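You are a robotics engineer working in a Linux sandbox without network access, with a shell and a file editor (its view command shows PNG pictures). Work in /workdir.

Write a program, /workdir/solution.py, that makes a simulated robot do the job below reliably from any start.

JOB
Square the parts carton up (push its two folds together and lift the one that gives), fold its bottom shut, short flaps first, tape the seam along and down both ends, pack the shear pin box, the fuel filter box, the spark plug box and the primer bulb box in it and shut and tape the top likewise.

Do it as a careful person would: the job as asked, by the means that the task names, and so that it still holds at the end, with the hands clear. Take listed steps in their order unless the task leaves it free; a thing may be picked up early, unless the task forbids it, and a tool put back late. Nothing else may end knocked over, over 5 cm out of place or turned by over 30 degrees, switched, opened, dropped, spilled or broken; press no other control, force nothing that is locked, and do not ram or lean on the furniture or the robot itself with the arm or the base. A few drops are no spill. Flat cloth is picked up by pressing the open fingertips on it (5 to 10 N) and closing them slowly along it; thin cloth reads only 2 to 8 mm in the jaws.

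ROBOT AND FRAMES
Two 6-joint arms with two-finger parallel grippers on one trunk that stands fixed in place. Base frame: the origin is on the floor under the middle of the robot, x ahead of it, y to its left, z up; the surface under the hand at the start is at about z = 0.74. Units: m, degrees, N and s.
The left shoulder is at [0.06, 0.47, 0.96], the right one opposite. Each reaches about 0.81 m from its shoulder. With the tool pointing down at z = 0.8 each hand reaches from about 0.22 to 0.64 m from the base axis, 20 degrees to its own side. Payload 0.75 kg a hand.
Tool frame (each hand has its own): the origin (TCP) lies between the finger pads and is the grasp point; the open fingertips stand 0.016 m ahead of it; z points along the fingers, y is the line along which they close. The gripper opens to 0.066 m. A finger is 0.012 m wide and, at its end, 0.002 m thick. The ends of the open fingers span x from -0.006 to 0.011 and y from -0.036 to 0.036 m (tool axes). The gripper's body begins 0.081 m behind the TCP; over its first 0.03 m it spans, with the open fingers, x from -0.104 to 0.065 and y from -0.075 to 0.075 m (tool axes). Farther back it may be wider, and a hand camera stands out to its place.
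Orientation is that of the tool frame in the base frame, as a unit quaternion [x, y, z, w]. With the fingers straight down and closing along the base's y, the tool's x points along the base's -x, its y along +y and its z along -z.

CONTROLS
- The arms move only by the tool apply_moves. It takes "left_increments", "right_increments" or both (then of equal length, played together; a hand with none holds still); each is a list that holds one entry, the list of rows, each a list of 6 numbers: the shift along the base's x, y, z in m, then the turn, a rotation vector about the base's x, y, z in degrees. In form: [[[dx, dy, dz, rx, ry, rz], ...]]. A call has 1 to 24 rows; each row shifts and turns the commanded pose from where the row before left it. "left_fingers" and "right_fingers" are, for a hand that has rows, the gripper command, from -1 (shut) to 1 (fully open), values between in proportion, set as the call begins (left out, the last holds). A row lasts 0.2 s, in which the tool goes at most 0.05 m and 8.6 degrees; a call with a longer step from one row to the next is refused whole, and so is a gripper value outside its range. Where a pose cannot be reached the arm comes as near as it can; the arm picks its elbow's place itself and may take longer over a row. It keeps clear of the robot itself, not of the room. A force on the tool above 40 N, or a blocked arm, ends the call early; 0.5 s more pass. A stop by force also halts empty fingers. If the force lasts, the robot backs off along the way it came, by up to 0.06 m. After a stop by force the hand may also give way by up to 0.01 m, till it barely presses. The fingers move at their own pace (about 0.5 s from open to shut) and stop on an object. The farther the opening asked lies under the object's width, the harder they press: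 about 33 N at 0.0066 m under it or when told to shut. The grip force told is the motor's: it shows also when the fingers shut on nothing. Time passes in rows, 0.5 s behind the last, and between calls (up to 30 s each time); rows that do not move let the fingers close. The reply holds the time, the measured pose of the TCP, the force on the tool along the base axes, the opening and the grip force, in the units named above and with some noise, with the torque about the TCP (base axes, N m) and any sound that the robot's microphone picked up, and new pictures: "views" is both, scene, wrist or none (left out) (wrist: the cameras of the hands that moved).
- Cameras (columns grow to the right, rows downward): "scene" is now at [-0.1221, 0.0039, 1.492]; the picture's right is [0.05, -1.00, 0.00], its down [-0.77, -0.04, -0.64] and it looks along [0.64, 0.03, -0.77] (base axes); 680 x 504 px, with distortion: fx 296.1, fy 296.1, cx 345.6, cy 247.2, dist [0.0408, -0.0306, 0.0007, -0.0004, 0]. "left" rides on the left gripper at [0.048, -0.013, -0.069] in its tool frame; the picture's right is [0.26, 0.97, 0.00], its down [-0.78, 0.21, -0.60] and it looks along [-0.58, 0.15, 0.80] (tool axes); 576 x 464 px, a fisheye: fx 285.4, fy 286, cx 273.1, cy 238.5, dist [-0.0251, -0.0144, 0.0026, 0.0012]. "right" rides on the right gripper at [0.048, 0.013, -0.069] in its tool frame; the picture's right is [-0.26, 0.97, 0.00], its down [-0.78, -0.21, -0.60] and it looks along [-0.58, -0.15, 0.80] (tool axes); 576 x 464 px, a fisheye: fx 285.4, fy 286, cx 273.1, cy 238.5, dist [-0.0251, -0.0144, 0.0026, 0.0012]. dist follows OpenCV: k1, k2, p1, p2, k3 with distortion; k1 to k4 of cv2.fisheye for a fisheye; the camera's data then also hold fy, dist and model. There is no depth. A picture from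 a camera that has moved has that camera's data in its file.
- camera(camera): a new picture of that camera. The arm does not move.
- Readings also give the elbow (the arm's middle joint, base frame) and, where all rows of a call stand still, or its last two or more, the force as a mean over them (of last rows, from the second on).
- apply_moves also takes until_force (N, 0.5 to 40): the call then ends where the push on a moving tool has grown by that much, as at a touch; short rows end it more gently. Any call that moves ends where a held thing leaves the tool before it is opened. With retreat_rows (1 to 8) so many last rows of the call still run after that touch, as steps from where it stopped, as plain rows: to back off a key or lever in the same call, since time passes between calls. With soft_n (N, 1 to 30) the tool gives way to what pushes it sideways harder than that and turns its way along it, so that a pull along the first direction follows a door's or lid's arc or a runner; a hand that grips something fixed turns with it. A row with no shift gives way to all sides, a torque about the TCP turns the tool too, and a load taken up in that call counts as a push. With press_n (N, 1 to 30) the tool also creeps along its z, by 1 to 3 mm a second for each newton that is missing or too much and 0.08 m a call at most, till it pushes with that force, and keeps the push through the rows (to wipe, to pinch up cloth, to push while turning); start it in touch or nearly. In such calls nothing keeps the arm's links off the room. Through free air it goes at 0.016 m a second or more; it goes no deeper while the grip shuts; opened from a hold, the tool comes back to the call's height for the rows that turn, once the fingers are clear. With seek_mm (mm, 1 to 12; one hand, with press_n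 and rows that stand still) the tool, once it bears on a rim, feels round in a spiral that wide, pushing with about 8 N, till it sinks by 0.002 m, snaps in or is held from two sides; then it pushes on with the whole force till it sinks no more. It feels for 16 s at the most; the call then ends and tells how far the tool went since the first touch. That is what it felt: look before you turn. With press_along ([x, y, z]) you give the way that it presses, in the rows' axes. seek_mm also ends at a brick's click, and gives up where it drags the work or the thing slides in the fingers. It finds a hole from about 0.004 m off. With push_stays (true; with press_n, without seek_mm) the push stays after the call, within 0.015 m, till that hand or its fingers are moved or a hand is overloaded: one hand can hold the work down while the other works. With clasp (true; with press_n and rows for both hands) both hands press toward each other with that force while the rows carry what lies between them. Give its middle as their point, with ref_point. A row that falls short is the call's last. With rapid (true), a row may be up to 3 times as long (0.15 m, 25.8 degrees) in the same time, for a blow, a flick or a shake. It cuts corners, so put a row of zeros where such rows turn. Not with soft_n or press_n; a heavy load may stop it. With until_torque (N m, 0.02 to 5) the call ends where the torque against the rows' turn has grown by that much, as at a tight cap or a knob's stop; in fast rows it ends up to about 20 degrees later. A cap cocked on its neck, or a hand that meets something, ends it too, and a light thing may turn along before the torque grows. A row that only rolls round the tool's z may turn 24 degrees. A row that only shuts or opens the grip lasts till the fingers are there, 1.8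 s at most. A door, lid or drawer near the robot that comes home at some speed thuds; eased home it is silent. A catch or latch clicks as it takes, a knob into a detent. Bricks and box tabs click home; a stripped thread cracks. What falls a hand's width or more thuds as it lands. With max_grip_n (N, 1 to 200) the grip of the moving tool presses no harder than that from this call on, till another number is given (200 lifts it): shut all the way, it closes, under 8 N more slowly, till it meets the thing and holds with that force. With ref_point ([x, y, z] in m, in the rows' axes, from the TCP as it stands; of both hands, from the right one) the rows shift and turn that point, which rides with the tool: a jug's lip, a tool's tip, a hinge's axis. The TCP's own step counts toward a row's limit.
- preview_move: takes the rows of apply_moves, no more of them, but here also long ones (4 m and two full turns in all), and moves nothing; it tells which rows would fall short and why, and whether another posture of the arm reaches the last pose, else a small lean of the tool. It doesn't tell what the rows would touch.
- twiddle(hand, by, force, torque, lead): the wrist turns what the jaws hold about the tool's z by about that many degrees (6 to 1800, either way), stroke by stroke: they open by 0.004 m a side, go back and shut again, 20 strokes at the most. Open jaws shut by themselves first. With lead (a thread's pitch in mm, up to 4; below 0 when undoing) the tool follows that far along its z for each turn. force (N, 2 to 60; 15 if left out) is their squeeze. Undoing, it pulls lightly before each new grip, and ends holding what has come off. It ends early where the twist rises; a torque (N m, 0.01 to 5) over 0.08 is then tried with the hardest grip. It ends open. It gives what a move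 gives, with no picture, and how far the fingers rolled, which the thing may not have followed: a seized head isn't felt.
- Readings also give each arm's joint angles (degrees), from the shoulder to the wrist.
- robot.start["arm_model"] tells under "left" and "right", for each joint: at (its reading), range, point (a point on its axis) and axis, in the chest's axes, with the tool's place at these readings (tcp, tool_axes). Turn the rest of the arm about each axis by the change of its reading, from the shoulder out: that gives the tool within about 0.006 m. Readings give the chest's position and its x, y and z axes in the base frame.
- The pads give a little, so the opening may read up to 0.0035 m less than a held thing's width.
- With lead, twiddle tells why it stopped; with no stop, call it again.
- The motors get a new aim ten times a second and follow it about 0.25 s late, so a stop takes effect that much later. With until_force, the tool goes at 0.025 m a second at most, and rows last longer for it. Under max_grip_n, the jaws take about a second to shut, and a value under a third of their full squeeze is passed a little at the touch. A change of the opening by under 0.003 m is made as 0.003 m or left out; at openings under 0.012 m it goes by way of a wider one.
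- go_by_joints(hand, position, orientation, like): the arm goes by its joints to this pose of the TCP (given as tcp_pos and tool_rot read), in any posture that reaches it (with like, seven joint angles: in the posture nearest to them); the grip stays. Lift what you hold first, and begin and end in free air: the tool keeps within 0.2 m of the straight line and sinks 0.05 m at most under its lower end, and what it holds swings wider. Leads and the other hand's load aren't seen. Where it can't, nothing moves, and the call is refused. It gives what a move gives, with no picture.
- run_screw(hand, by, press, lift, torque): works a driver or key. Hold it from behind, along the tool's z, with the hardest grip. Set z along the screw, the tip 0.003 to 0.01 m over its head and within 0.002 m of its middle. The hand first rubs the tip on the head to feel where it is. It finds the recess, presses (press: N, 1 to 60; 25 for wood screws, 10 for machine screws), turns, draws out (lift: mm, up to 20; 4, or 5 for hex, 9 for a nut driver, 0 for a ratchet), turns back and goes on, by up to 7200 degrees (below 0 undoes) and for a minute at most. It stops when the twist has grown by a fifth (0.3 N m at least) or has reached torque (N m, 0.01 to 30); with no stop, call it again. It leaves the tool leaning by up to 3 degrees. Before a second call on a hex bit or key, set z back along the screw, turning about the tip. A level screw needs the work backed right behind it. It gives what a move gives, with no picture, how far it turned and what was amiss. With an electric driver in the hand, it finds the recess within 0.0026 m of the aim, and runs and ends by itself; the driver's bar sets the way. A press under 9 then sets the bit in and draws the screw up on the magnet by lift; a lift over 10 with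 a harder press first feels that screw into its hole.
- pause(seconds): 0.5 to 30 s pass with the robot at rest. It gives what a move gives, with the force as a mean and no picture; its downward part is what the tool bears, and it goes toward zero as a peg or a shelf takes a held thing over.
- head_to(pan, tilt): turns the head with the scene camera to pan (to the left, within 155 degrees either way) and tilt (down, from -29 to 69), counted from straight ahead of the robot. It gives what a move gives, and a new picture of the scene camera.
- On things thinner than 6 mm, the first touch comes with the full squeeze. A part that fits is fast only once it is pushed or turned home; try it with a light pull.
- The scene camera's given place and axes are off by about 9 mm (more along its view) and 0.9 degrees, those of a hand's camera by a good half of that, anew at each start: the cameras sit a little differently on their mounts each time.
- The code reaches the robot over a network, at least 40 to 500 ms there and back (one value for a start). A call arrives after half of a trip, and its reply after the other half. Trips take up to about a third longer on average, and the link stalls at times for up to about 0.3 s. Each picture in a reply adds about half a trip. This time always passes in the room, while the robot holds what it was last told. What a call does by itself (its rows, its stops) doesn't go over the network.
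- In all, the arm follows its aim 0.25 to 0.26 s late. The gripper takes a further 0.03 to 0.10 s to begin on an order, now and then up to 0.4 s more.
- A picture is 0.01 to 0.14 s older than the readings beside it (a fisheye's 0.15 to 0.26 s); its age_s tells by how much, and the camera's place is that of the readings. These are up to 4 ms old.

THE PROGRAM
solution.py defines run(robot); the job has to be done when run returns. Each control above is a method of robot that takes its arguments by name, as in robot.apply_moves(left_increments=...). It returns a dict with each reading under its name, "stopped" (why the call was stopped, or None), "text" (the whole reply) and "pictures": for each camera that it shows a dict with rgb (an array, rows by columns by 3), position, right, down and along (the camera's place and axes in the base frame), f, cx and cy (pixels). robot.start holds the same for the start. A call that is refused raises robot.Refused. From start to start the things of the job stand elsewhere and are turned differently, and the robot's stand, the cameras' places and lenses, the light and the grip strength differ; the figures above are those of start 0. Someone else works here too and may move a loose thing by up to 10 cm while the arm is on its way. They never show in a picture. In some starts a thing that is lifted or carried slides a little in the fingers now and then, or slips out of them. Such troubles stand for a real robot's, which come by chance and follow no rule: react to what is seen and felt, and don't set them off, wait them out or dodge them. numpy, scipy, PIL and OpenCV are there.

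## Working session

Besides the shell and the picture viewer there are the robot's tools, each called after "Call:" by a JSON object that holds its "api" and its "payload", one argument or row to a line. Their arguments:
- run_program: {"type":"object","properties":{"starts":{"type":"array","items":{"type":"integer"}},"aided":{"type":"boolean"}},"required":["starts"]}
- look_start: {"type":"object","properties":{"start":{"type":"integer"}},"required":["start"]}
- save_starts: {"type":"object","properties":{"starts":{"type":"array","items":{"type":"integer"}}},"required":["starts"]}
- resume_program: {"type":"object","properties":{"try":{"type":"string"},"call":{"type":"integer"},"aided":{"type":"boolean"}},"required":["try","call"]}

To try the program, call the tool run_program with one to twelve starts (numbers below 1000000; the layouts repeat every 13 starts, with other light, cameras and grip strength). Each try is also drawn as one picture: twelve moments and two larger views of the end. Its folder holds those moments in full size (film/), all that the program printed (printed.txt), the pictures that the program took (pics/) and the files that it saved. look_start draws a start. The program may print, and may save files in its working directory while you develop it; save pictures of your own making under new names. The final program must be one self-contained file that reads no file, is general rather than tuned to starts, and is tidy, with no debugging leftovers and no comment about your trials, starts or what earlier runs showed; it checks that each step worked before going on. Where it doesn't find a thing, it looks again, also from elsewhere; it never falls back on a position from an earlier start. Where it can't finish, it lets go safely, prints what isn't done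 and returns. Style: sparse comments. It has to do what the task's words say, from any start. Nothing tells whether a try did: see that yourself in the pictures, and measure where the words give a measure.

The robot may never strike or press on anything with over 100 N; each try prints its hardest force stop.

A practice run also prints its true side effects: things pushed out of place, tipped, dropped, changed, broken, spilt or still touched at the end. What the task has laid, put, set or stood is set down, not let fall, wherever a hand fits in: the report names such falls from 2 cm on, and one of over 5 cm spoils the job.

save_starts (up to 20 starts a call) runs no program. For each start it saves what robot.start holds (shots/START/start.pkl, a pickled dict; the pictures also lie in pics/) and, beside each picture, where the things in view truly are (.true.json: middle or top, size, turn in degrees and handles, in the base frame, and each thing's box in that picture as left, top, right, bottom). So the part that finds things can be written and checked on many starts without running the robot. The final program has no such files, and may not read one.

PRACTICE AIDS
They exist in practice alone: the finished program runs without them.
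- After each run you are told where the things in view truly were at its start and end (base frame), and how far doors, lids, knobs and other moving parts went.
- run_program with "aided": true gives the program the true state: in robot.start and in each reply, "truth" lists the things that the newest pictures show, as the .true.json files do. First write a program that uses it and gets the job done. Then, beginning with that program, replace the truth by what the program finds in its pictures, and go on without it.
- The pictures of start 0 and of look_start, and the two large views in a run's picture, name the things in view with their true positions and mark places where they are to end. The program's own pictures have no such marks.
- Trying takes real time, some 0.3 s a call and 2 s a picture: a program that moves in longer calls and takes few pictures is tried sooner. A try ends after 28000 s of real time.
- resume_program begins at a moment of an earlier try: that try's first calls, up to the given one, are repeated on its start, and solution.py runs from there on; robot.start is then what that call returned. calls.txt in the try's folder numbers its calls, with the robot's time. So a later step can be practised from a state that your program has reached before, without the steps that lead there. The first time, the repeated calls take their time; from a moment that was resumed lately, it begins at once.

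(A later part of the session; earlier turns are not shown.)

View /workdir/tmp/m109.png

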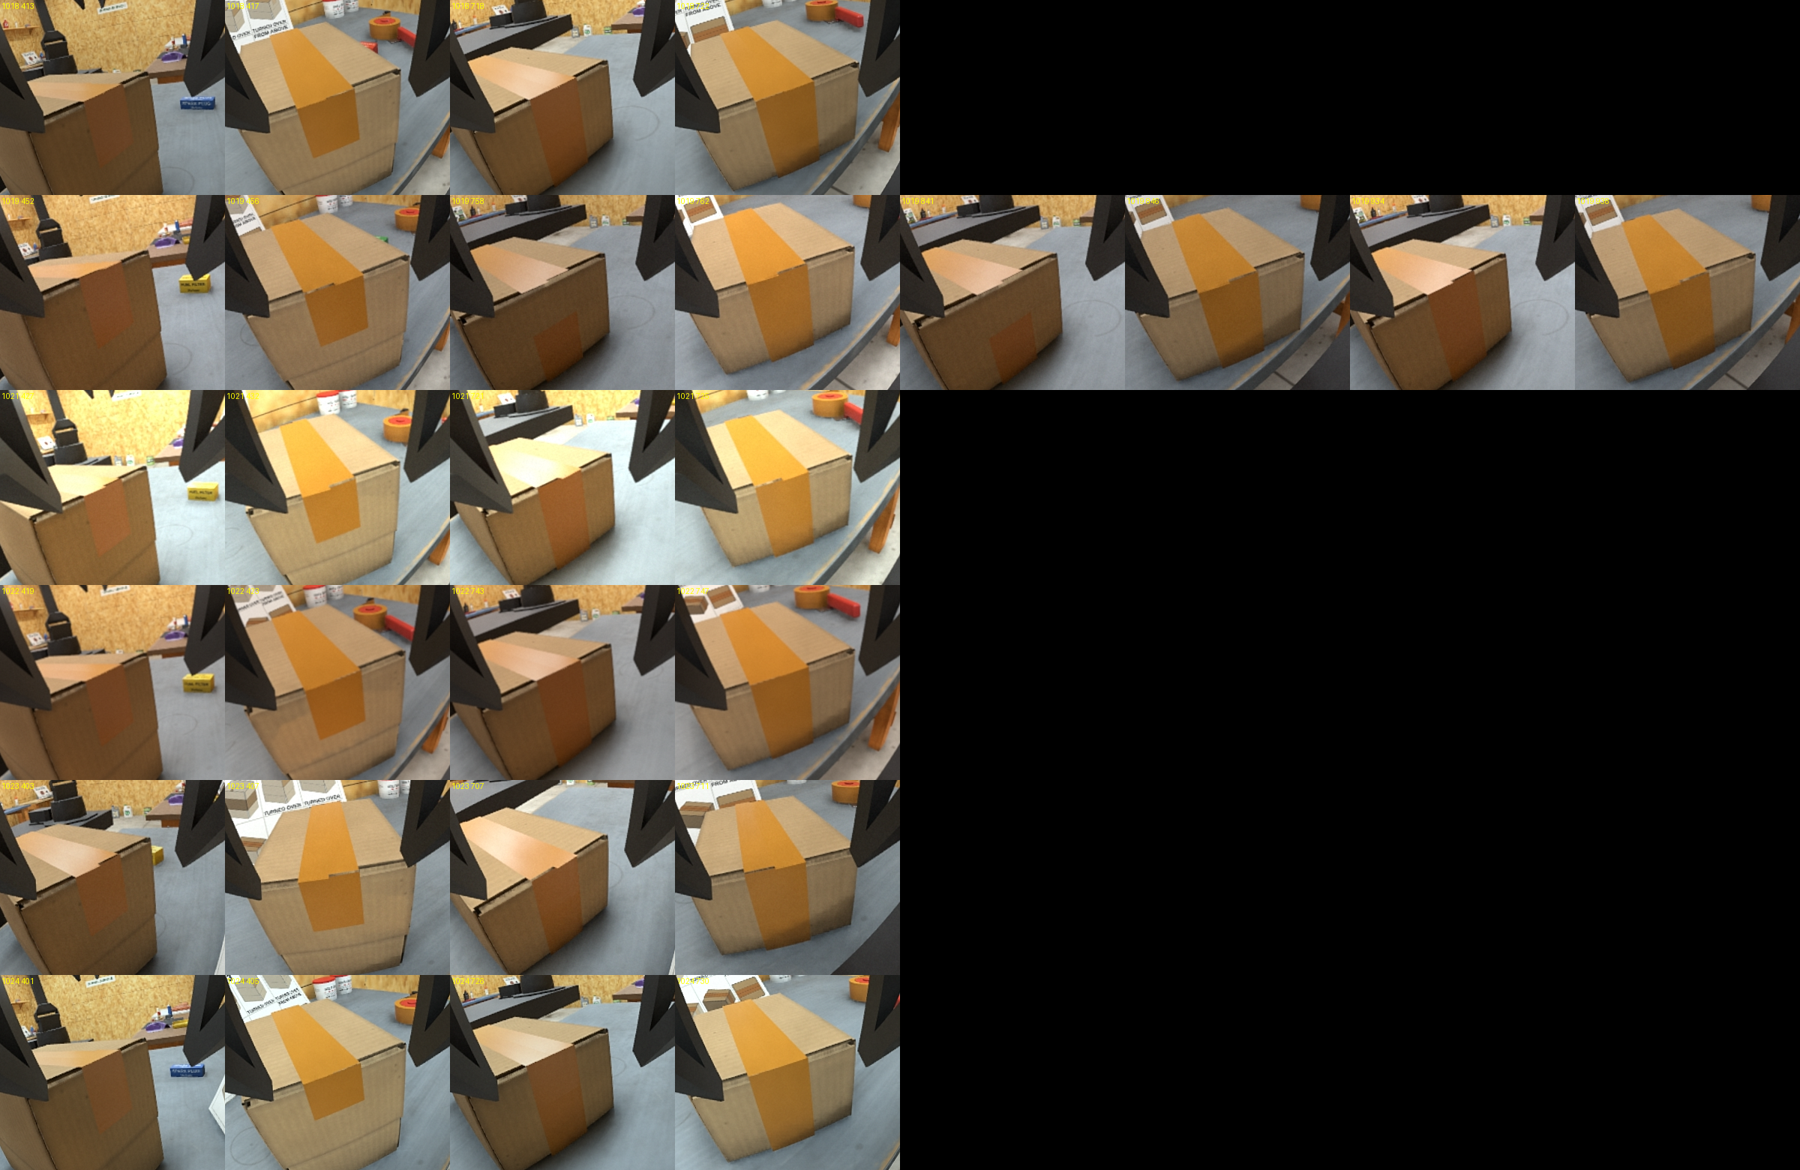

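Call:
{"api": "run_program", "payload": {
  "starts": [1025,1026,1027,1028,1029,1030,1033]
}}

```text
start 1025: the program ran to its end; ended at 1394 s after 699 calls; force stops 0; side effects: none; picture: runs/110_start1025/film.png
truly, at the start (base frame, m): shear pin box middle [0.3, -0.234, 0.752], turned -122.0 degrees; parts carton inside top [0.461, -0.032, 0.813], turned -87.0 degrees; fuel filter box middle [0.391, 0.224, 0.758], turned -115.0 degrees; spark plug box middle [0.545, 0.184, 0.753], turned 29.0 degrees; primer bulb box middle [0.316, -0.124, 0.756], turned 54.0 degrees; parts carton left bottom flap middle [0.421, -0.004, 0.748], turned to 0.0 degrees (shut 90.0, open 0.0); parts carton back bottom flap middle [0.427, -0.174, 0.751], turned to 0.0 degrees (shut 90.0, open 0.0); parts carton front bottom flap middle [0.419, -0.034, 0.742], turned to 0.0 degrees (shut 90.0, open 0.0); parts carton left wall middle [0.501, 0.0, 0.748], turned to 2.0 degrees (shut 90.0, open 0.0); parts carton back wall middle [0.51, -0.169, 0.751], turned to 178.0 degrees (shut 90.0, open 0.0); red tape gun middle [0.425, -0.384, 0.769], turned 7.0 degrees; parts carton left top flap middle [0.581, 0.005, 0.748], turned to 0.0 degrees (shut 90.0, open 0.0); parts carton front top flap middle [0.587, -0.025, 0.742], turned to 0.0 degrees (shut 90.0, open 0.0); parts carton back top flap middle [0.594, -0.165, 0.751], turned to 0.0 degrees (shut 90.0, open 0.0)
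truly, at the end (base frame, m): parts carton middle [0.396, 0.001, 0.79], turned -20.0 degrees; parts carton back top flap middle [0.358, -0.1, 0.837], turned to 90.9 degrees (shut 90.0, open 0.0); red tape gun middle [0.43, -0.385, 0.769], turned 6.0 degrees; parts carton back wall middle [0.346, -0.133, 0.79], turned to 89.8 degrees (shut 90.0, open 0.0); parts carton right top flap middle [0.434, -0.089, 0.828], turned to 99.9 degrees (shut 90.0, open 0.0); parts carton left top flap middle [0.308, -0.043, 0.829], turned to 99.0 degrees (shut 90.0, open 0.0); parts carton front top flap middle [0.384, -0.032, 0.837], turned to 91.0 degrees (shut 90.0, open 0.0); parts carton left wall middle [0.275, -0.031, 0.79], turned to 90.2 degrees (shut 90.0, open 0.0)
truly, parts that move: parts carton left bottom flap turns from 90 (shut) to 0 (open) degrees: 0 at the start, 0 to 161 on the way, 89.7 at the end; parts carton back bottom flap turns from 90 (shut) to 0 (open) degrees: 0 at the start, -16 to 90.8 on the way, 90 at the end; parts carton front bottom flap turns from 90 (shut) to 0 (open) degrees: 0 at the start, 0 to 90.7 on the way, 90 at the end; parts carton left wall turns from 90 (shut) to 0 (open) degrees: 2 at the start, 2 to 135 on the way, 90.2 at the end; parts carton back wall turns from 90 (shut) to 0 (open) degrees: 178 at the start, 45 to 178 on the way, 89.8 at the end; parts carton left top flap turns from 90 (shut) to 0 (open) degrees: 0 at the start, -1.4 to 161 on the way, 99 at the end; parts carton front top flap turns from 90 (shut) to 0 (open) degrees: 0 at the start, -94.9 to 91 on the way, 91 at the end; parts carton back top flap turns from 90 (shut) to 0 (open) degrees: 0 at the start, -97.2 to 91.1 on the way, 90.9 at the end
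not yet: the shear pin box has been moved
not yet: stopped in row 1 (left hand): the held thing left the tool; the commanded pose is now the measured one
the carton is packed, shut and taped

start 1026: the program ran to its end; ended at 1664 s after 761 calls; force stops 0; side effects: none; picture: runs/110_start1026/film.png
truly, at the start (base frame, m): parts carton middle [0.45, 0.02, 0.742], turned -90.0 degrees; shear pin box middle [0.366, -0.258, 0.752], turned -96.0 degrees; parts carton inside top [0.408, 0.02, 0.813], turned -90.0 degrees; fuel filter box middle [0.47, 0.241, 0.758], turned 123.0 degrees; spark plug box middle [0.36, 0.215, 0.753], turned -86.0 degrees; primer bulb box middle [0.498, -0.282, 0.756], turned -108.0 degrees; parts carton back bottom flap middle [0.366, -0.12, 0.751], turned to 0.0 degrees (shut 90.0, open 0.0); parts carton back wall middle [0.45, -0.12, 0.751], turned to 178.0 degrees (shut 90.0, open 0.0); parts carton left bottom flap middle [0.37, 0.05, 0.748], turned to 0.0 degrees (shut 90.0, open 0.0); parts carton left wall middle [0.45, 0.05, 0.748], turned to 2.0 degrees (shut 90.0, open 0.0); parts carton front bottom flap middle [0.366, 0.02, 0.742], turned to 0.0 degrees (shut 90.0, open 0.0); parts carton back top flap middle [0.534, -0.12, 0.751], turned to 0.0 degrees (shut 90.0, open 0.0); parts carton left top flap middle [0.53, 0.05, 0.748], turned to 0.0 degrees (shut 90.0, open 0.0); parts carton front top flap middle [0.534, 0.02, 0.742], turned to 0.0 degrees (shut 90.0, open 0.0); red tape gun middle [0.494, -0.441, 0.769], turned 10.0 degrees
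truly, at the end (base frame, m): parts carton middle [0.406, 0.006, 0.79], turned -20.0 degrees; parts carton back top flap middle [0.376, -0.098, 0.838], turned to 90.4 degrees (shut 90.0, open 0.0); parts carton back wall middle [0.364, -0.132, 0.79], turned to 92.8 degrees (shut 90.0, open 0.0); parts carton right top flap middle [0.447, -0.087, 0.831], turned to 95.7 degrees (shut 90.0, open 0.0); parts carton left top flap middle [0.323, -0.039, 0.829], turned to 97.5 degrees (shut 90.0, open 0.0); red tape gun middle [0.494, -0.446, 0.769], turned 8.0 degrees; parts carton front top flap middle [0.394, -0.028, 0.838], turned to 90.5 degrees (shut 90.0, open 0.0); parts carton right wall middle [0.481, -0.097, 0.79], turned to 87.2 degrees (shut 90.0, open 0.0); parts carton left wall middle [0.289, -0.029, 0.79], turned to 87.2 degrees (shut 90.0, open 0.0)
truly, parts that move: parts carton back bottom flap turns from 90 (shut) to 0 (open) degrees: 0 at the start, -10.3 to 90.6 on the way, 90 at the end; parts carton back wall turns from 90 (shut) to 0 (open) degrees: 178 at the start, 45 to 178 on the way, 92.8 at the end; parts carton left bottom flap turns from 90 (shut) to 0 (open) degrees: 0 at the start, 0 to 160.1 on the way, 89.7 at the end; parts carton left wall turns from 90 (shut) to 0 (open) degrees: 2 at the start, 2 to 135 on the way, 87.2 at the end; parts carton front bottom flap turns from 90 (shut) to 0 (open) degrees: 0 at the start, 0 to 90.6 on the way, 90 at the end; parts carton back top flap turns from 90 (shut) to 0 (open) degrees: 0 at the start, -98.6 to 90.5 on the way, 90.4 at the end; parts carton left top flap turns from 90 (shut) to 0 (open) degrees: 0 at the start, -1.4 to 163.4 on the way, 97.5 at the end; parts carton front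 top flap turns from 90 (shut) to 0 (open) degrees: 0 at the start, -98.5 to 90.6 on the way, 90.5 at the end
not yet: it does not come out right
the carton is packed, shut and taped

start 1027: the program ran to its end; ended at 1717 s after 773 calls; force stops 4, the hardest at 40 N; side effects: none; picture: runs/110_start1027/film.png
truly, at the start (base frame, m): shear pin box middle [0.334, -0.263, 0.752], turned -90.0 degrees; parts carton inside top [0.304, 0.028, 0.813], turned -89.0 degrees; fuel filter box middle [0.548, 0.179, 0.758], turned 134.0 degrees; spark plug box middle [0.325, 0.206, 0.753], turned 172.0 degrees; primer bulb box middle [0.612, -0.16, 0.756], turned -104.0 degrees; parts carton left wall middle [0.346, 0.059, 0.748], turned to 2.0 degrees (shut 90.0, open 0.0); parts carton back wall middle [0.348, -0.111, 0.751], turned to 178.0 degrees (shut 90.0, open 0.0); parts carton left bottom flap middle [0.266, 0.058, 0.748], turned to 0.0 degrees (shut 90.0, open 0.0); parts carton back bottom flap middle [0.264, -0.112, 0.751], turned to 0.0 degrees (shut 90.0, open 0.0); parts carton back top flap middle [0.431, -0.11, 0.751], turned to 0.0 degrees (shut 90.0, open 0.0); parts carton left top flap middle [0.426, 0.06, 0.748], turned to 0.0 degrees (shut 90.0, open 0.0); parts carton front bottom flap middle [0.262, 0.028, 0.742], turned to 0.0 degrees (shut 90.0, open 0.0); parts carton front top flap middle [0.43, 0.03, 0.742], turned to 0.0 degrees (shut 90.0, open 0.0); red tape gun middle [0.445, -0.406, 0.769], turned 10.0 degrees
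truly, at the end (base frame, m): parts carton middle [0.423, 0.047, 0.79], turned -22.0 degrees; fuel filter box middle [0.418, -0.006, 0.764], turned 65.0 degrees; spark plug box middle [0.407, 0.002, 0.793], turned -115.0 degrees; primer bulb box middle [0.355, -0.05, 0.762], turned -113.0 degrees; parts carton left top flap middle [0.329, 0.006, 0.847], turned to 69.1 degrees (shut 90.0, open 0.0); parts carton back top flap middle [0.361, -0.089, 0.873], turned to -10.3 degrees (shut 90.0, open 0.0); parts carton front top flap middle [0.423, 0.048, 0.874], turned to -0.8 degrees (shut 90.0, open 0.0); parts carton left wall middle [0.299, 0.02, 0.79], turned to 92.6 degrees (shut 90.0, open 0.0); parts carton back wall middle [0.363, -0.083, 0.79], turned to 87.4 degrees (shut 90.0, open 0.0); parts carton right top flap middle [0.455, -0.042, 0.831], turned to 95.3 degrees (shut 90.0, open 0.0); parts carton right wall middle [0.487, -0.057, 0.79], turned to 92.6 degrees (shut 90.0, open 0.0); parts carton right bottom flap middle [0.455, -0.042, 0.745], turned to 89.7 degrees (shut 90.0, open 0.0)
truly, parts that move: parts carton left wall turns from 90 (shut) to 0 (open) degrees: 2 at the start, 2 to 135 on the way, 92.6 at the end; parts carton back wall turns from 90 (shut) to 0 (open) degrees: 178 at the start, 45 to 178 on the way, 87.4 at the end; parts carton left bottom flap turns from 90 (shut) to 0 (open) degrees: 0 at the start, 0 to 161.5 on the way, 89.7 at the end; parts carton back bottom flap turns from 90 (shut) to 0 (open) degrees: 0 at the start, -14.4 to 90.7 on the way, 90 at the end; parts carton back top flap turns from 90 (shut) to 0 (open) degrees: 0 at the start, -95.7 to 4.3 on the way, -10.3 at the end; parts carton left top flap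 turns from 90 (shut) to 0 (open) degrees: 0 at the start, -1.4 to 112 on the way, 69.1 at the end; parts carton front bottom flap turns from 90 (shut) to 0 (open) degrees: 0 at the start, 0 to 90.6 on the way, 90 at the end; parts carton front top flap turns from 90 (shut) to 0 (open) degrees: 0 at the start, -98 to 15.5 on the way, -0.8 at the end
not yet: stopped in row 21 (right hand): the force on the tool passed its limit at 40 N (the readings are from after the stop); the commanded pose is now the measured one
not yet: stopped in row 21 (right hand): the force on the tool passed its limit at 40 N (the readings are from after the stop); the commanded pose is now the measured one
not yet: stopped in row 21 (right hand): the force on the tool passed its limit at 40 N (the readings are from after the stop); the commanded pose is now the measured one
not yet: stopped in row 21 (right hand): the force on the tool passed its limit at 40 N (the readings are from after the stop); the commanded pose is now the measured one
not yet: stopped in row 14 (left hand): the arm was blocked (hand on something outside); the commanded pose is now the measured one
stopped while shutting and taping the top: stopped in row 14 (left hand): the arm was blocked (hand on something outside); the commanded pose is now the measured one
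not done: shutting and taping the top; putting the tape gun back; taking the hands away

start 1028: the program ran to its end; ended at 1608 s after 817 calls; force stops 0; side effects: none; picture: runs/110_start1028/film.png
truly, at the start (base frame, m): shear pin box middle [0.346, -0.28, 0.752], turned 173.0 degrees; parts carton inside top [0.376, 0.022, 0.813], turned -88.0 degrees; fuel filter box middle [0.414, 0.189, 0.758], turned -82.0 degrees; spark plug box middle [0.344, 0.232, 0.753], turned -99.0 degrees; primer bulb box middle [0.454, -0.253, 0.756], turned -66.0 degrees; parts carton left bottom flap middle [0.337, 0.051, 0.748], turned to 0.0 degrees (shut 90.0, open 0.0); parts carton left wall middle [0.417, 0.054, 0.748], turned to 2.0 degrees (shut 90.0, open 0.0); parts carton front bottom flap middle [0.335, 0.021, 0.742], turned to 0.0 degrees (shut 90.0, open 0.0); parts carton back bottom flap middle [0.339, -0.119, 0.751], turned to 0.0 degrees (shut 90.0, open 0.0); parts carton back wall middle [0.423, -0.116, 0.751], turned to 178.0 degrees (shut 90.0, open 0.0); parts carton left top flap middle [0.497, 0.057, 0.748], turned to 0.0 degrees (shut 90.0, open 0.0); parts carton front top flap middle [0.502, 0.027, 0.742], turned to 0.0 degrees (shut 90.0, open 0.0); parts carton back top flap middle [0.507, -0.113, 0.751], turned to 0.0 degrees (shut 90.0, open 0.0)
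truly, at the end (base frame, m): parts carton middle [0.398, 0.002, 0.79], turned -18.0 degrees; parts carton back top flap middle [0.363, -0.1, 0.838], turned to 90.7 degrees (shut 90.0, open 0.0); parts carton back wall middle [0.352, -0.133, 0.79], turned to 89.5 degrees (shut 90.0, open 0.0); parts carton right top flap middle [0.438, -0.086, 0.83], turned to 96.9 degrees (shut 90.0, open 0.0); parts carton left top flap middle [0.312, -0.045, 0.83], turned to 96.7 degrees (shut 90.0, open 0.0); parts carton front top flap middle [0.387, -0.031, 0.838], turned to 90.8 degrees (shut 90.0, open 0.0); red tape gun middle [0.519, -0.456, 0.769], turned 19.0 degrees; parts carton left wall middle [0.278, -0.033, 0.79], turned to 90.5 degrees (shut 90.0, open 0.0)
truly, parts that move: parts carton left bottom flap turns from 90 (shut) to 0 (open) degrees: 0 at the start, 0 to 159.8 on the way, 89.7 at the end; parts carton left wall turns from 90 (shut) to 0 (open) degrees: 2 at the start, 2 to 135 on the way, 90.5 at the end; parts carton front bottom flap turns from 90 (shut) to 0 (open) degrees: 0 at the start, -0.1 to 90.8 on the way, 90 at the end; parts carton back bottom flap turns from 90 (shut) to 0 (open) degrees: 0 at the start, -12 to 91 on the way, 90 at the end; parts carton back wall turns from 90 (shut) to 0 (open) degrees: 178 at the start, 45 to 178 on the way, 89.5 at the end; parts carton left top flap turns from 90 (shut) to 0 (open) degrees: 0 at the start, -1.4 to 162 on the way, 96.7 at the end; parts carton front top flap turns from 90 (shut) to 0 (open) degrees: 0 at the start, -96.4 to 90.8 on the way, 90.8 at the end; parts carton back top flap turns from 90 (shut) to 0 (open) degrees: 0 at the start, -98.3 to 90.9 on the way, 90.7 at the end
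not yet: the primer bulb box has been moved
not yet: it does not come out right
not yet: stopped in row 3 (left hand): the held thing left the tool; the commanded pose is now the measured one
the carton is packed, shut and taped

start 1029: the program ran to its end; ended at 1396 s after 725 calls; force stops 0; side effects: none; picture: runs/110_start1029/film.png
truly, at the start (base frame, m): parts carton middle [0.503, -0.185, 0.742], turned -104.0 degrees; shear pin box middle [0.355, -0.462, 0.752], turned -180.0 degrees; parts carton inside top [0.462, -0.174, 0.813], turned -104.0 degrees; fuel filter box middle [0.492, 0.124, 0.758], turned -10.0 degrees; spark plug box middle [0.495, -0.006, 0.753], turned -27.0 degrees; primer bulb box middle [0.494, -0.49, 0.756], turned 180.0 degrees; parts carton left bottom flap middle [0.433, -0.136, 0.748], turned to 0.0 degrees (shut 90.0, open 0.0); parts carton front bottom flap middle [0.422, -0.164, 0.742], turned to 0.0 degrees (shut 90.0, open 0.0); parts carton back wall middle [0.468, -0.32, 0.751], turned to 178.0 degrees (shut 90.0, open 0.0); parts carton left wall middle [0.51, -0.156, 0.748], turned to 2.0 degrees (shut 90.0, open 0.0); parts carton back bottom flap middle [0.387, -0.3, 0.751], turned to 0.0 degrees (shut 90.0, open 0.0); parts carton back top flap middle [0.55, -0.341, 0.751], turned to 0.0 degrees (shut 90.0, open 0.0); red tape gun middle [0.527, -0.642, 0.769], turned 14.0 degrees; parts carton left top flap middle [0.588, -0.175, 0.748], turned to 0.0 degrees (shut 90.0, open 0.0); parts carton front top flap middle [0.584, -0.206, 0.742], turned to 0.0 degrees (shut 90.0, open 0.0); leaflet middle [0.735, -0.143, 0.873], turned -100.0 degrees
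truly, at the end (base frame, m): parts carton middle [0.401, 0.006, 0.79], turned -20.0 degrees; parts carton back top flap middle [0.364, -0.095, 0.838], turned to 90.7 degrees (shut 90.0, open 0.0); parts carton back wall middle [0.352, -0.129, 0.79], turned to 90.1 degrees (shut 90.0, open 0.0); parts carton left top flap middle [0.314, -0.039, 0.83], turned to 96.8 degrees (shut 90.0, open 0.0); parts carton front top flap middle [0.389, -0.027, 0.838], turned to 90.8 degrees (shut 90.0, open 0.0); parts carton left wall middle [0.281, -0.027, 0.79], turned to 89.9 degrees (shut 90.0, open 0.0)
truly, parts that move: parts carton left bottom flap turns from 90 (shut) to 0 (open) degrees: 0 at the start, 0 to 160.9 on the way, 89.7 at the end; parts carton front bottom flap turns from 90 (shut) to 0 (open) degrees: 0 at the start, 0 to 90.9 on the way, 90 at the end; parts carton back wall turns from 90 (shut) to 0 (open) degrees: 178 at the start, 45 to 178 on the way, 90.1 at the end; parts carton left wall turns from 90 (shut) to 0 (open) degrees: 2 at the start, 2 to 135 on the way, 89.9 at the end; parts carton back bottom flap turns from 90 (shut) to 0 (open) degrees: 0 at the start, -16.9 to 90.9 on the way, 90 at the end; parts carton back top flap turns from 90 (shut) to 0 (open) degrees: 0 at the start, -96.1 to 90.8 on the way, 90.7 at the end; parts carton left top flap turns from 90 (shut) to 0 (open) degrees: 0 at the start, -1.4 to 164.2 on the way, 96.8 at the end; parts carton front top flap turns from 90 (shut) to 0 (open) degrees: 0 at the start, -97.6 to 90.8 on the way, 90.8 at the end
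not yet: it does not come out right
not yet: it does not come out right
not yet: it does not come out right
the carton is packed, shut and taped

start 1030: the program ran to its end; ended at 1570 s after 842 calls; force stops 5, the hardest at 40 N; side effects: none; picture: runs/110_start1030/film.png
truly, at the start (base frame, m): parts carton middle [0.45, 0.11, 0.742], turned 75.0 degrees; shear pin box middle [0.591, -0.161, 0.752], turned -71.0 degrees; parts carton inside top [0.491, 0.099, 0.813], turned 75.0 degrees; fuel filter box middle [0.273, 0.28, 0.758], turned -36.0 degrees; spark plug box middle [0.247, 0.132, 0.753], turned -24.0 degrees; primer bulb box middle [0.655, 0.09, 0.756], turned 6.0 degrees; parts carton back top flap middle [0.405, 0.267, 0.751], turned to 0.0 degrees (shut 90.0, open 0.0); parts carton back wall middle [0.486, 0.245, 0.751], turned to 178.0 degrees (shut 90.0, open 0.0); leaflet middle [0.7, 0.438, 0.873], turned -31.0 degrees; parts carton back bottom flap middle [0.567, 0.224, 0.751], turned to 0.0 degrees (shut 90.0, open 0.0); parts carton left top flap middle [0.365, 0.101, 0.748], turned to 0.0 degrees (shut 90.0, open 0.0); parts carton left wall middle [0.442, 0.081, 0.748], turned to 2.0 degrees (shut 90.0, open 0.0); parts carton front top flap middle [0.369, 0.132, 0.742], turned to 0.0 degrees (shut 90.0, open 0.0); parts carton left bottom flap middle [0.519, 0.06, 0.748], turned to 0.0 degrees (shut 90.0, open 0.0); parts carton front bottom flap middle [0.531, 0.088, 0.742], turned to 0.0 degrees (shut 90.0, open 0.0)
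truly, at the end (base frame, m): parts carton middle [0.466, 0.052, 0.79], turned -34.0 degrees; fuel filter box middle [0.422, -0.043, 0.764], turned -126.0 degrees; spark plug box middle [0.404, -0.025, 0.792], turned 16.0 degrees; parts carton left top flap middle [0.368, 0.03, 0.83], turned to 97.0 degrees (shut 90.0, open 0.0); parts carton front top flap middle [0.471, 0.059, 0.873], turned to -13.8 degrees (shut 90.0, open 0.0); parts carton back top flap middle [0.38, -0.066, 0.874], turned to -3.2 degrees (shut 90.0, open 0.0); parts carton left wall middle [0.339, 0.051, 0.79], turned to 92.3 degrees (shut 90.0, open 0.0); parts carton right top flap middle [0.482, -0.044, 0.849], turned to 65.4 degrees (shut 90.0, open 0.0); parts carton back wall middle [0.381, -0.064, 0.79], turned to 87.7 degrees (shut 90.0, open 0.0); parts carton front bottom flap middle [0.446, 0.022, 0.742], turned to 89.8 degrees (shut 90.0, open 0.0); parts carton right wall middle [0.508, -0.063, 0.79], turned to 92.3 degrees (shut 90.0, open 0.0); parts carton right bottom flap middle [0.479, -0.042, 0.746], turned to 89.7 degrees (shut 90.0, open 0.0)
truly, parts that move: parts carton back top flap turns from 90 (shut) to 0 (open) degrees: 0 at the start, -97.7 to 3.2 on the way, -3.2 at the end; parts carton back wall turns from 90 (shut) to 0 (open) degrees: 178 at the start, 45 to 178 on the way, 87.7 at the end; parts carton back bottom flap turns from 90 (shut) to 0 (open) degrees: 0 at the start, -12.3 to 90.5 on the way, 89.9 at the end; parts carton left top flap turns from 90 (shut) to 0 (open) degrees: 0 at the start, -1.4 to 165.7 on the way, 97 at the end; parts carton left wall turns from 90 (shut) to 0 (open) degrees: 2 at the start, 2 to 135 on the way, 92.3 at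 the end; parts carton front top flap turns from 90 (shut) to 0 (open) degrees: 0 at the start, -98.1 to 3.7 on the way, -13.8 at the end; parts carton left bottom flap turns from 90 (shut) to 0 (open) degrees: 0 at the start, 0 to 159.5 on the way, 89.7 at the end; parts carton front bottom flap turns from 90 (shut) to 0 (open) degrees: 0 at the start, -0.1 to 90.5 on the way, 89.8 at the end
not yet: it does not come out right
not yet: it does not come out right
not yet: it does not come out right
not yet: it does not come out right
not yet: stopped in row 13 (left hand): the force on the tool passed its limit at 40 N (the readings are from after the stop); the commanded pose is now the measured one
not yet: stopped in row 12 (left hand): the force on the tool passed its limit at 40 N (the readings are from after the stop); the commanded pose is now the measured one
not yet: stopped in row 13 (left hand): the arm was blocked (hand on something outside); the commanded pose is now the measured one
not yet: stopped in row 11 (left hand): the force on the tool passed its limit at 40 N (the readings are from after the stop); the commanded pose is now the measured one
not yet: stopped in row 13 (left hand): the force on the tool passed its limit at 40 N (the readings are from after the stop); the commanded pose is now the measured one
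stopped while shutting and taping the top: stopped in row 13 (left hand): the force on the tool passed its limit at 40 N (the readings are from after the stop); the commanded pose is now the measured one
not done: shutting and taping the top; putting the tape gun back; taking the hands away

start 1033: the program ran to its end; ended at 1305 s after 677 calls; force stops 0; side effects: parcel plug on the floor; parcel filter on the floor; parcel pins on the floor; parcel bulb on the floor; picture: runs/110_start1033/film.png
truly, at the start (base frame, m): parts carton middle [0.427, 0.18, 0.742], turned -54.0 degrees; parts carton inside top [0.393, 0.155, 0.813], turned -54.0 degrees; fuel filter box middle [0.319, 0.352, 0.758], turned 62.0 degrees; spark plug box middle [0.252, 0.276, 0.753], turned -26.0 degrees; parts carton left wall middle [0.409, 0.204, 0.748], turned to 2.0 degrees (shut 90.0, open 0.0); parts carton left top flap middle [0.474, 0.251, 0.748], turned to 0.0 degrees (shut 90.0, open 0.0); parts carton left bottom flap middle [0.344, 0.158, 0.748], turned to 0.0 degrees (shut 90.0, open 0.0); parts carton front top flap middle [0.495, 0.229, 0.742], turned to 0.0 degrees (shut 90.0, open 0.0); parts carton front bottom flap middle [0.359, 0.131, 0.742], turned to 0.0 degrees (shut 90.0, open 0.0); leaflet middle [0.611, 0.35, 0.873], turned -58.0 degrees; parts carton back wall middle [0.508, 0.066, 0.751], turned to 178.0 degrees (shut 90.0, open 0.0); parts carton back top flap middle [0.577, 0.115, 0.751], turned to 0.0 degrees (shut 90.0, open 0.0); parts carton back bottom flap middle [0.44, 0.017, 0.751], turned to 0.0 degrees (shut 90.0, open 0.0)
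truly, at the end (base frame, m): parts carton middle [0.288, -0.271, 0.122], turned -57.0 degrees; leaflet middle [0.611, 0.35, 0.873], turned -58.0 degrees
truly, parts that move: parts carton left wall turns from 90 (shut) to 0 (open) degrees: 2 at the start, 2 to 135 on the way, 88.1 at the end; parts carton left top flap turns from 90 (shut) to 0 (open) degrees: 0 at the start, -1.5 to 162.5 on the way, 96.7 at the end; parts carton left bottom flap turns from 90 (shut) to 0 (open) degrees: 0 at the start, 0 to 160.6 on the way, 89.9 at the end; parts carton front top flap turns from 90 (shut) to 0 (open) degrees: 0 at the start, -98.7 to 90.6 on the way, 88.2 at the end; parts carton front bottom flap turns from 90 (shut) to 0 (open) degrees: 0 at the start, -0.3 to 90.6 on the way, 90.2 at the end; parts carton back wall turns from 90 (shut) to 0 (open) degrees: 178 at the start, 45 to 178 on the way, 91.9 at the end; parts carton back top flap turns from 90 (shut) to 0 (open) degrees: 0 at the start, -93 to 90.5 on the way, 41.1 at the end; parts carton back bottom flap turns from 90 (shut) to 0 (open) degrees: 0 at the start, -14.2 to 90.5 on the way, 90.3 at the end
not yet: it does not come out right
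not yet: it does not come out right
not yet: it does not come out right
stopped while shutting and taping the top: the carton is not found
not done: shutting and taping the top; putting the tape gun back; taking the hands away
```

```bash
cd /workdir; cat mos.py; cat cfg.sh; cat dev/cfg.json; cat dev/drive.py; cat dev/x12.py
```

```text
import sys
from PIL import Image, ImageDraw
# usage: mos.py ncols scale file[:l,t,r,b] ...
import os; os.path.exists('/workdir/tmp/m.png') and os.remove('/workdir/tmp/m.png')
nc=int(sys.argv[1]); sc=float(sys.argv[2]); ims=[]
for a in sys.argv[3:]:
    f,*c=a.split(':'); f=sorted(__import__('glob').glob(f))[-1]; m=Image.open(f).convert('RGB')
    if c: m=m.crop(tuple(map(int,c[0].split(','))))
    m=m.resize((int(m.width*sc),int(m.height*sc)),Image.LANCZOS)
    ImageDraw.Draw(m).text((2,2),f.split('/')[-1][:-4],fill=(255,255,0))
    ims.append(m)
w=max(m.width for m in ims);h=max(m.height for m in ims)
W=Image.new('RGB',(w*nc,h*((len(ims)+nc-1)//nc)))
for i,m in enumerate(ims): W.paste(m,(w*(i%nc),h*(i//nc)))
W.save('/workdir/tmp/m.png'); print(W.size)
#!/bin/bash
# cfg.sh cal [stop] | cfg.sh RUN STEP [stop] | cfg.sh new [snap]
if [ "$1" = cal ]; then echo "{\"cal\":1,\"stop\":${2:-99}}"; elif [ "$1" = new ]; then echo "{\"snap\":${2:-1}}"; else echo "{\"run\":\"$1\",\"step\":$2,\"stop\":${3:-99}}"; fi > /workdir/dev/cfg.json
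{"pre":"import x12; x12.go(b,S,105,91,x12.DEAF)","stop":0}
"""dev driver: CFG file decides where to resume; checkpoints after each step"""
import glob,traceback,sys
from dbg import *
import job,plan,work,see,unfold
from job import *
STRICT.clear()
def f3(c): return f"{c.stance[:3]} ({c.x*1e3:.0f},{c.y*1e3:.0f},{c.yaw:.1f}) a{c.alpha:.0f} s{c.short:.0f} l{c.left:.0f} r{c.right:.0f}"
SAID=[0]
def say(*a):
    log('   >',f'[{BOT[0].api.n}]',*a); SAID[0]+=1
    if SAID[0]>14: raise KeyError('too many retries')
job.print=say
_fc=Scene.fit_carton
BOT=[None]; VERB=[0]
def fit_carton(self,views,guess,*free):
    c,s=_fc(self,views,guess,*free); b=BOT[0]; T=b.api.truth
    g=lambda *ns:'/'.join(f"{T[n]['now']:.0f}" if n in T else '?' for n in ns); e='top' if c.stance=='sitting' else 'bottom'
    log(f'   [{b.api.n}] fit {f3(c)} d({(c.x-guess.x)*1e3:.0f},{(c.y-guess.y)*1e3:.0f},{c.yaw-guess.yaw:.1f}) q{s:.2f} | a{g("left wall")} s{g(f"left {e} flap",f"right {e} flap")} l{g(f"front {e} flap",f"back {e} flap")}') if VERB[0] or 'short' in free or s<.92 or np.hypot(c.x-guess.x,c.y-guess.y)>.008 or abs(c.yaw-guess.yaw)>3 else 0
    pickle.dump((views,guess,free,c,dict(T)),open(f'fit{b.api.n:04d}.pkl','wb'))
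    return c,s
Scene.fit_carton=fit_carton
_it=Job.is_taped
def tabs(scene,views,c):
    a=c.R[:,0]; lid=c.top+.004*Z
    s=lambda f:''.join('#' if k else '.' for k in f)
    return ' '.join([s(scene.tape_on(views,lid+LONG*o-.002*Z,-Z,o,.07)[::2]) for o in (a,-a)]+[f'{scene.tape_on(views,lid-.09*a,a,Z,.18).mean():.2f}'])
def is_taped(self):
    from PIL import Image
    r=_it(self); c=self.scene.carton; pickle.dump((self.views,c,self.scene),open(f'walls{self.api.n}.pkl','wb'))
    log(f'   [{self.api.n}] taped',r,tabs(self.scene,self.views,c),''.join(w[0] for l in self.heard for w in l[7:].split(', '))[-40:]); self.heard.clear()
    Image.fromarray(unfold.unfold(self.views,c)).save(f'walls{self.api.n}.png'); return r
Job.is_taped=is_taped
_sh=Job.see_held
def see_held(self,h,name,inhand):
    look=self.look; got=[]
    self.look=lambda *a: got.extend(look(*a)) or got
    try:
        r=_sh(self,h,name,inhand); d=(r.c-inhand.c)*1e3; w=turn_of(r.R@inhand.R.T)[1]
        if r is inhand or norm(d)>3.5 or abs(w)>4: log(f'   [{self.api.n}] held',name[:5],'unseen' if r is inhand else (d.round(),round(w)))
        return r
    finally: del self.look; pickle.dump((got,name,inhand,self.scene),open(f'held{self.api.n}.pkl','wb'))
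Job.see_held=see_held
_ip=Scene.is_packed
def is_packed(self,name,views,box):
    from PIL import Image
    b=BOT[0]; r=_ip(self,name,views,box); pickle.dump((name,views,box,self),open(f'in{b.api.n}.pkl','wb')); Image.fromarray(views[0].rgb).save(f'in{b.api.n}.png')
    t=b.api.truth.get(name); c=b.api.truth.get('inside')
    if t and c:
        d=(np.array(t['centre'])-np.array(c['top']))@self.carton.R-(box.c-self.carton.c)@self.carton.R
        log(f'   [{b.api.n}] in',name[:5],r,(d[:2]*1e3).round(),round((t['centre'][2]-.74-box.half[2])*1e3),round(wrap(t['yaw']-box.yaw,180)),t.get('tilt',''))
    return r
Scene.is_packed=is_packed
import hashlib,copy as _copy
LOOKS=[]; _look=Robot.look
def look(self,*hands):
    vs=_look(self,*hands); o=[]
    for v in vs: w=_copy.copy(v); w.rgb=hashlib.md5(np.ascontiguousarray(v.rgb)).hexdigest(); o.append(w)
    s=self.scene; LOOKS.append((self.api.n,o,s and (s.carton,s.gun,dict(s.boxes),s.z))); return vs
Robot.look=look
def looks(run):
    """{call: (views, scene)} of an earlier run"""
    from PIL import Image
    d='/workdir/runs/'+run; L,scene=pickle.load(open(d+'/looks.pkl','rb')); pics={}; out={}
    for f in glob.glob(d+'/pics/*.png'): a=np.array(Image.open(f).convert('RGB')); pics[hashlib.md5(a).hexdigest()]=a
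    for n,vs,st in L:
        for v in vs: v.rgb=pics.get(v.rgb)
        s=_copy.copy(scene)
        if st: s.carton,s.gun,s.boxes,s.z=st
        out[n]=vs,s
    return out
def run(robot):
    cfg=json.load(open('/workdir/dev/cfg.json')); b=BOT[0]=Job(Spy(robot)); first=0
    S=int(os.getcwd().split('start')[-1].split('_')[0])
    try: go(b,cfg,S)
    except Exception as e:
        log('FAILED',WHAT[0],'|',e,'|',' < '.join(f'{t.name}:{t.lineno}' for t in traceback.extract_tb(e.__traceback__)[::-1][:6])); shot(b,'fail'); brief(b,'at')
    finally: pickle.dump((LOOKS,b.scene),open('looks.pkl','wb'))
WHAT=['']
def go(b,cfg,S):
    first=0
    FILM[:]=cfg.get('film',[])
    if cfg.get('pre'): exec(cfg['pre'],{**globals(),'b':b,'S':S})
    if cfg.get('cal'):
        d='/workdir/runs/009_start0' if S==0 else f'/workdir/runs/052_start{S}'
        b.arm,b.api.n,b.api.truth,_=pickle.load(open(d+'/ck_cal.pkl','rb'))
        from data import load
        v,T,cal,pts=load(S)
        for h in HANDS: b.arm[h].q=b.arm[h].q-b.arm[h].offset
        b.take_stock(v,cal,pts); first=1; save(b,1)
    elif cfg.get('run'):
        first=cfg['step']; st,b.api.n,b.api.truth=pickle.load(open(f"/workdir/runs/{cfg['run']}_start{S}/ck{cfg.get('ck',first):02d}.pkl",'rb'))
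        b.__dict__.update(st)
        if cfg.get('replan'): exec(cfg['replan'])
    for i,(what,act,*args) in enumerate(b.steps()):
        if i<first: continue
        if i>=cfg.get('stop',99): break
        WHAT[0]=what; act(*args)
        save(b,i+1,what)
        if cfg.get('snap',1) and i>0 and (i>=6 or cfg.get('snap')==2): shot(b,f'{i:02d}')
def shot(b,tag):
    from PIL import Image
    Image.fromarray(b.api.camera(camera='scene')['pictures']['scene']['rgb']).save(f's{b.api.n:04d}_{tag}_scene.png')
def save(b,i,what=''):
    b.call('pause',seconds=.5)
    pickle.dump(({k:v for k,v in b.__dict__.items() if k not in('api','reply','views','put_back')},b.api.n,b.api.truth),open(f'ck{i:02d}.pkl','wb'))
    open('ck.txt','a').write(f"{i}:{b.api.n} "); log(f"ck{i} {b.api.n}") if i in (1,5,7,10,13,15,19,22,24) or VERB[0] else 0
    if i==1:
        P=b.plan; f=lambda p:f'({p[0]:.3f},{p[1]:.3f},{p[2]:.0f})'
        log('   flat',f(P.flat),'fold',f(P.fold),'seal',f(P.seal),'pack',f(P.pack),''.join(h[0] for h in P.packer.values()),'rest',((P.rest.c-b.gun_place.c)[:2]*100).round().astype(int),round(P.rest.yaw),{k:round(float(v),1) for k,v in P.strain.items() if v>.3})
def once(b):
    p=Job.persist; Job.persist=lambda s,a,d,tries=3,hands=HANDS:p(s,a,d,1 if hands is HANDS else tries,hands)
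def trace_tape(b,cams=('left','right')):
    """log every play while the gun is held"""
    import inspect
    from PIL import Image
    play=Robot.play
    def p(self,tracks,*a,**k):
        n0=len(self.heard); play(self,tracks,*a,**k)
        if self is b and any(f.function.startswith('tape') for f in inspect.stack()[1:6]):
            c=b.scene.carton; grip=GUN_GRIP; top=c.top+.002*Z
            o=[]
            for P,R in (b.pose('right'),b.goal('right')):
                r=(P+R@((ROLLER-GRIP)@grip)-top)@c.R; u=(R@grip.T)[:,0]@c.R
                o.append(f"s{r[0]*1e3:.0f} m{r[1]*1e3:.0f} z{r[2]*1e3:.0f} p{np.degrees(np.arctan2(u[2],-u[0])):.0f}")
            l=(b.spot('left',TIP)-top)@c.R
            if 'right' in tracks or VERB[0]: log(f"   [{b.api.n}] {o[0]} | {o[1]} F{np.round(b.reply['right_force']@c.R).astype(int)} w{b.width('right')*1e3:.1f} {' '.join(x[7:] for x in self.heard[n0:])}")
            if cams and 'right' in tracks and abs(int(o[0].split()[0][1:]))<135 and int(o[0].split()[2][1:])<-25:
                vs=b.look(*cams); pickle.dump((vs,c),open(f'tp{b.api.n:04d}.pkl','wb'))
                for v in vs: Image.fromarray(v.rgb).save(f'tp{b.api.n:04d}_{v.hand}.png')
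    Job.play=p
def film(b,name,first=0):
    """a scene picture and the carton's true pose after every play within a motion"""
    import inspect
    play=Robot.play; n=[0]
    def p(self,tracks,*a,**k):
        play(self,tracks,*a,**k)
        if self is b and any(f.function==name for f in inspect.stack(0)[1:6]):
            n[0]+=1
            if n[0]>first:
                shot(b,name); T=b.api.fresh; w=next((T[k] for k in T if k.endswith('wall')),{}); i=T.get('inside',{})
                log(f"   [{b.api.n}]",i.get('top'),i.get('yaw'),np.round(w.get('axis',0),2),*[f"{k[0]}{k.split()[1][0]}{T[k]['now']:.0f}" for k in T if k.endswith('flap') and abs(T[k]['now'])>3],*[f"{h[0]} e{((b.pose(h)[0]-b.goal(h)[0])*1e3).round().astype(int)} w{b.width(h)*1e3:.1f}" for h in tracks])
    Job.play=p
import inspect
_call=Robot.call; FILM=[]
def call(self,name,**k):
    """every call goes to trace.txt; a scene picture after stops and in the motions named in FILM"""
    r=_call(self,name,**k)
    if self is BOT[0] and name!='pause':
        st=[f for f in inspect.stack(0)[1:10] if f.function not in('play','follow','both','move','travel','shift','roll','mind_stop')]
        where='<'.join(f'{f.function}:{f.lineno}' for f in st[:2]); j=lambda v:','.join(str(int(round(x))) for x in v); o=f"[{self.api.n}] {where}"
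        for h in HANDS:
            if h+'_increments' in k or k.get('hand')==h:
                o+=f" |{h[0]} q{j(self.joints(h))} e{j((self.pose(h)[0]-self.goal(h)[0])*1e3)} F{j(r[h+'_force'])} w{self.width(h)*1e3:.1f}"
        if st[0].function in('tape','meet_wall','along_lid') and 'right_increments' in k:
            c=self.scene.carton; o+=' '+'/'.join(j(((P+R@((ROLLER-GRIP)@GUN_GRIP)-c.top-.002*Z)@c.R)*1e3) for P,R in (self.pose('right'),self.goal('right')))
        o+=' '+' '.join(l[7:] for l in r['text'].splitlines() if l.startswith('heard'))
        odd=r['stopped'] or 'out of reach' in r['text']
        if odd: log('     ',o)
        if odd or st[0].function in FILM and self.scene.carton.stance in FILM:
            shot(self,st[0].function); T=self.api.fresh; i=T.get('inside',{})
            o+=f" || {i.get('top')} {i.get('yaw')} "+' '.join(f"{k[0]}{k.split()[1][0]}{T[k]['now']:.0f}" for k in T if k.endswith('flap') and abs(T[k]['now'])>3 and (k.split()[1]=='top')==(self.scene.carton.stance=='sitting'))
        open('trace.txt','a').write(o+'\n')
    return r
Robot.call=call
from drive import *
import drive,inspect,textwrap,work
def go(b,S,run,ck,subs=()):
    st,b.api.n,b.api.truth=pickle.load(open(f"/workdir/runs/{run}_start{S}/ck{ck}.pkl",'rb')); b.__dict__.update(st)
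    src=textwrap.dedent(inspect.getsource(Motions.tape))
    for a,c in subs: assert a in src,a; src=src.replace(a,c)
    g=dict(work.__dict__); exec(src,g)
    whole=g['tape'](b); b.lay_gun(b.plan.rest); b.leave_lid(); log('whole',whole); b.is_taped()
WEAK=[('firm >= (2','firm >= (1 + (way < 0)')]; DEAF=[("heard('rip') else .013","0 else .013"),("heard('rip') or abs","abs"),("not heard('rip') and self","self")]
```

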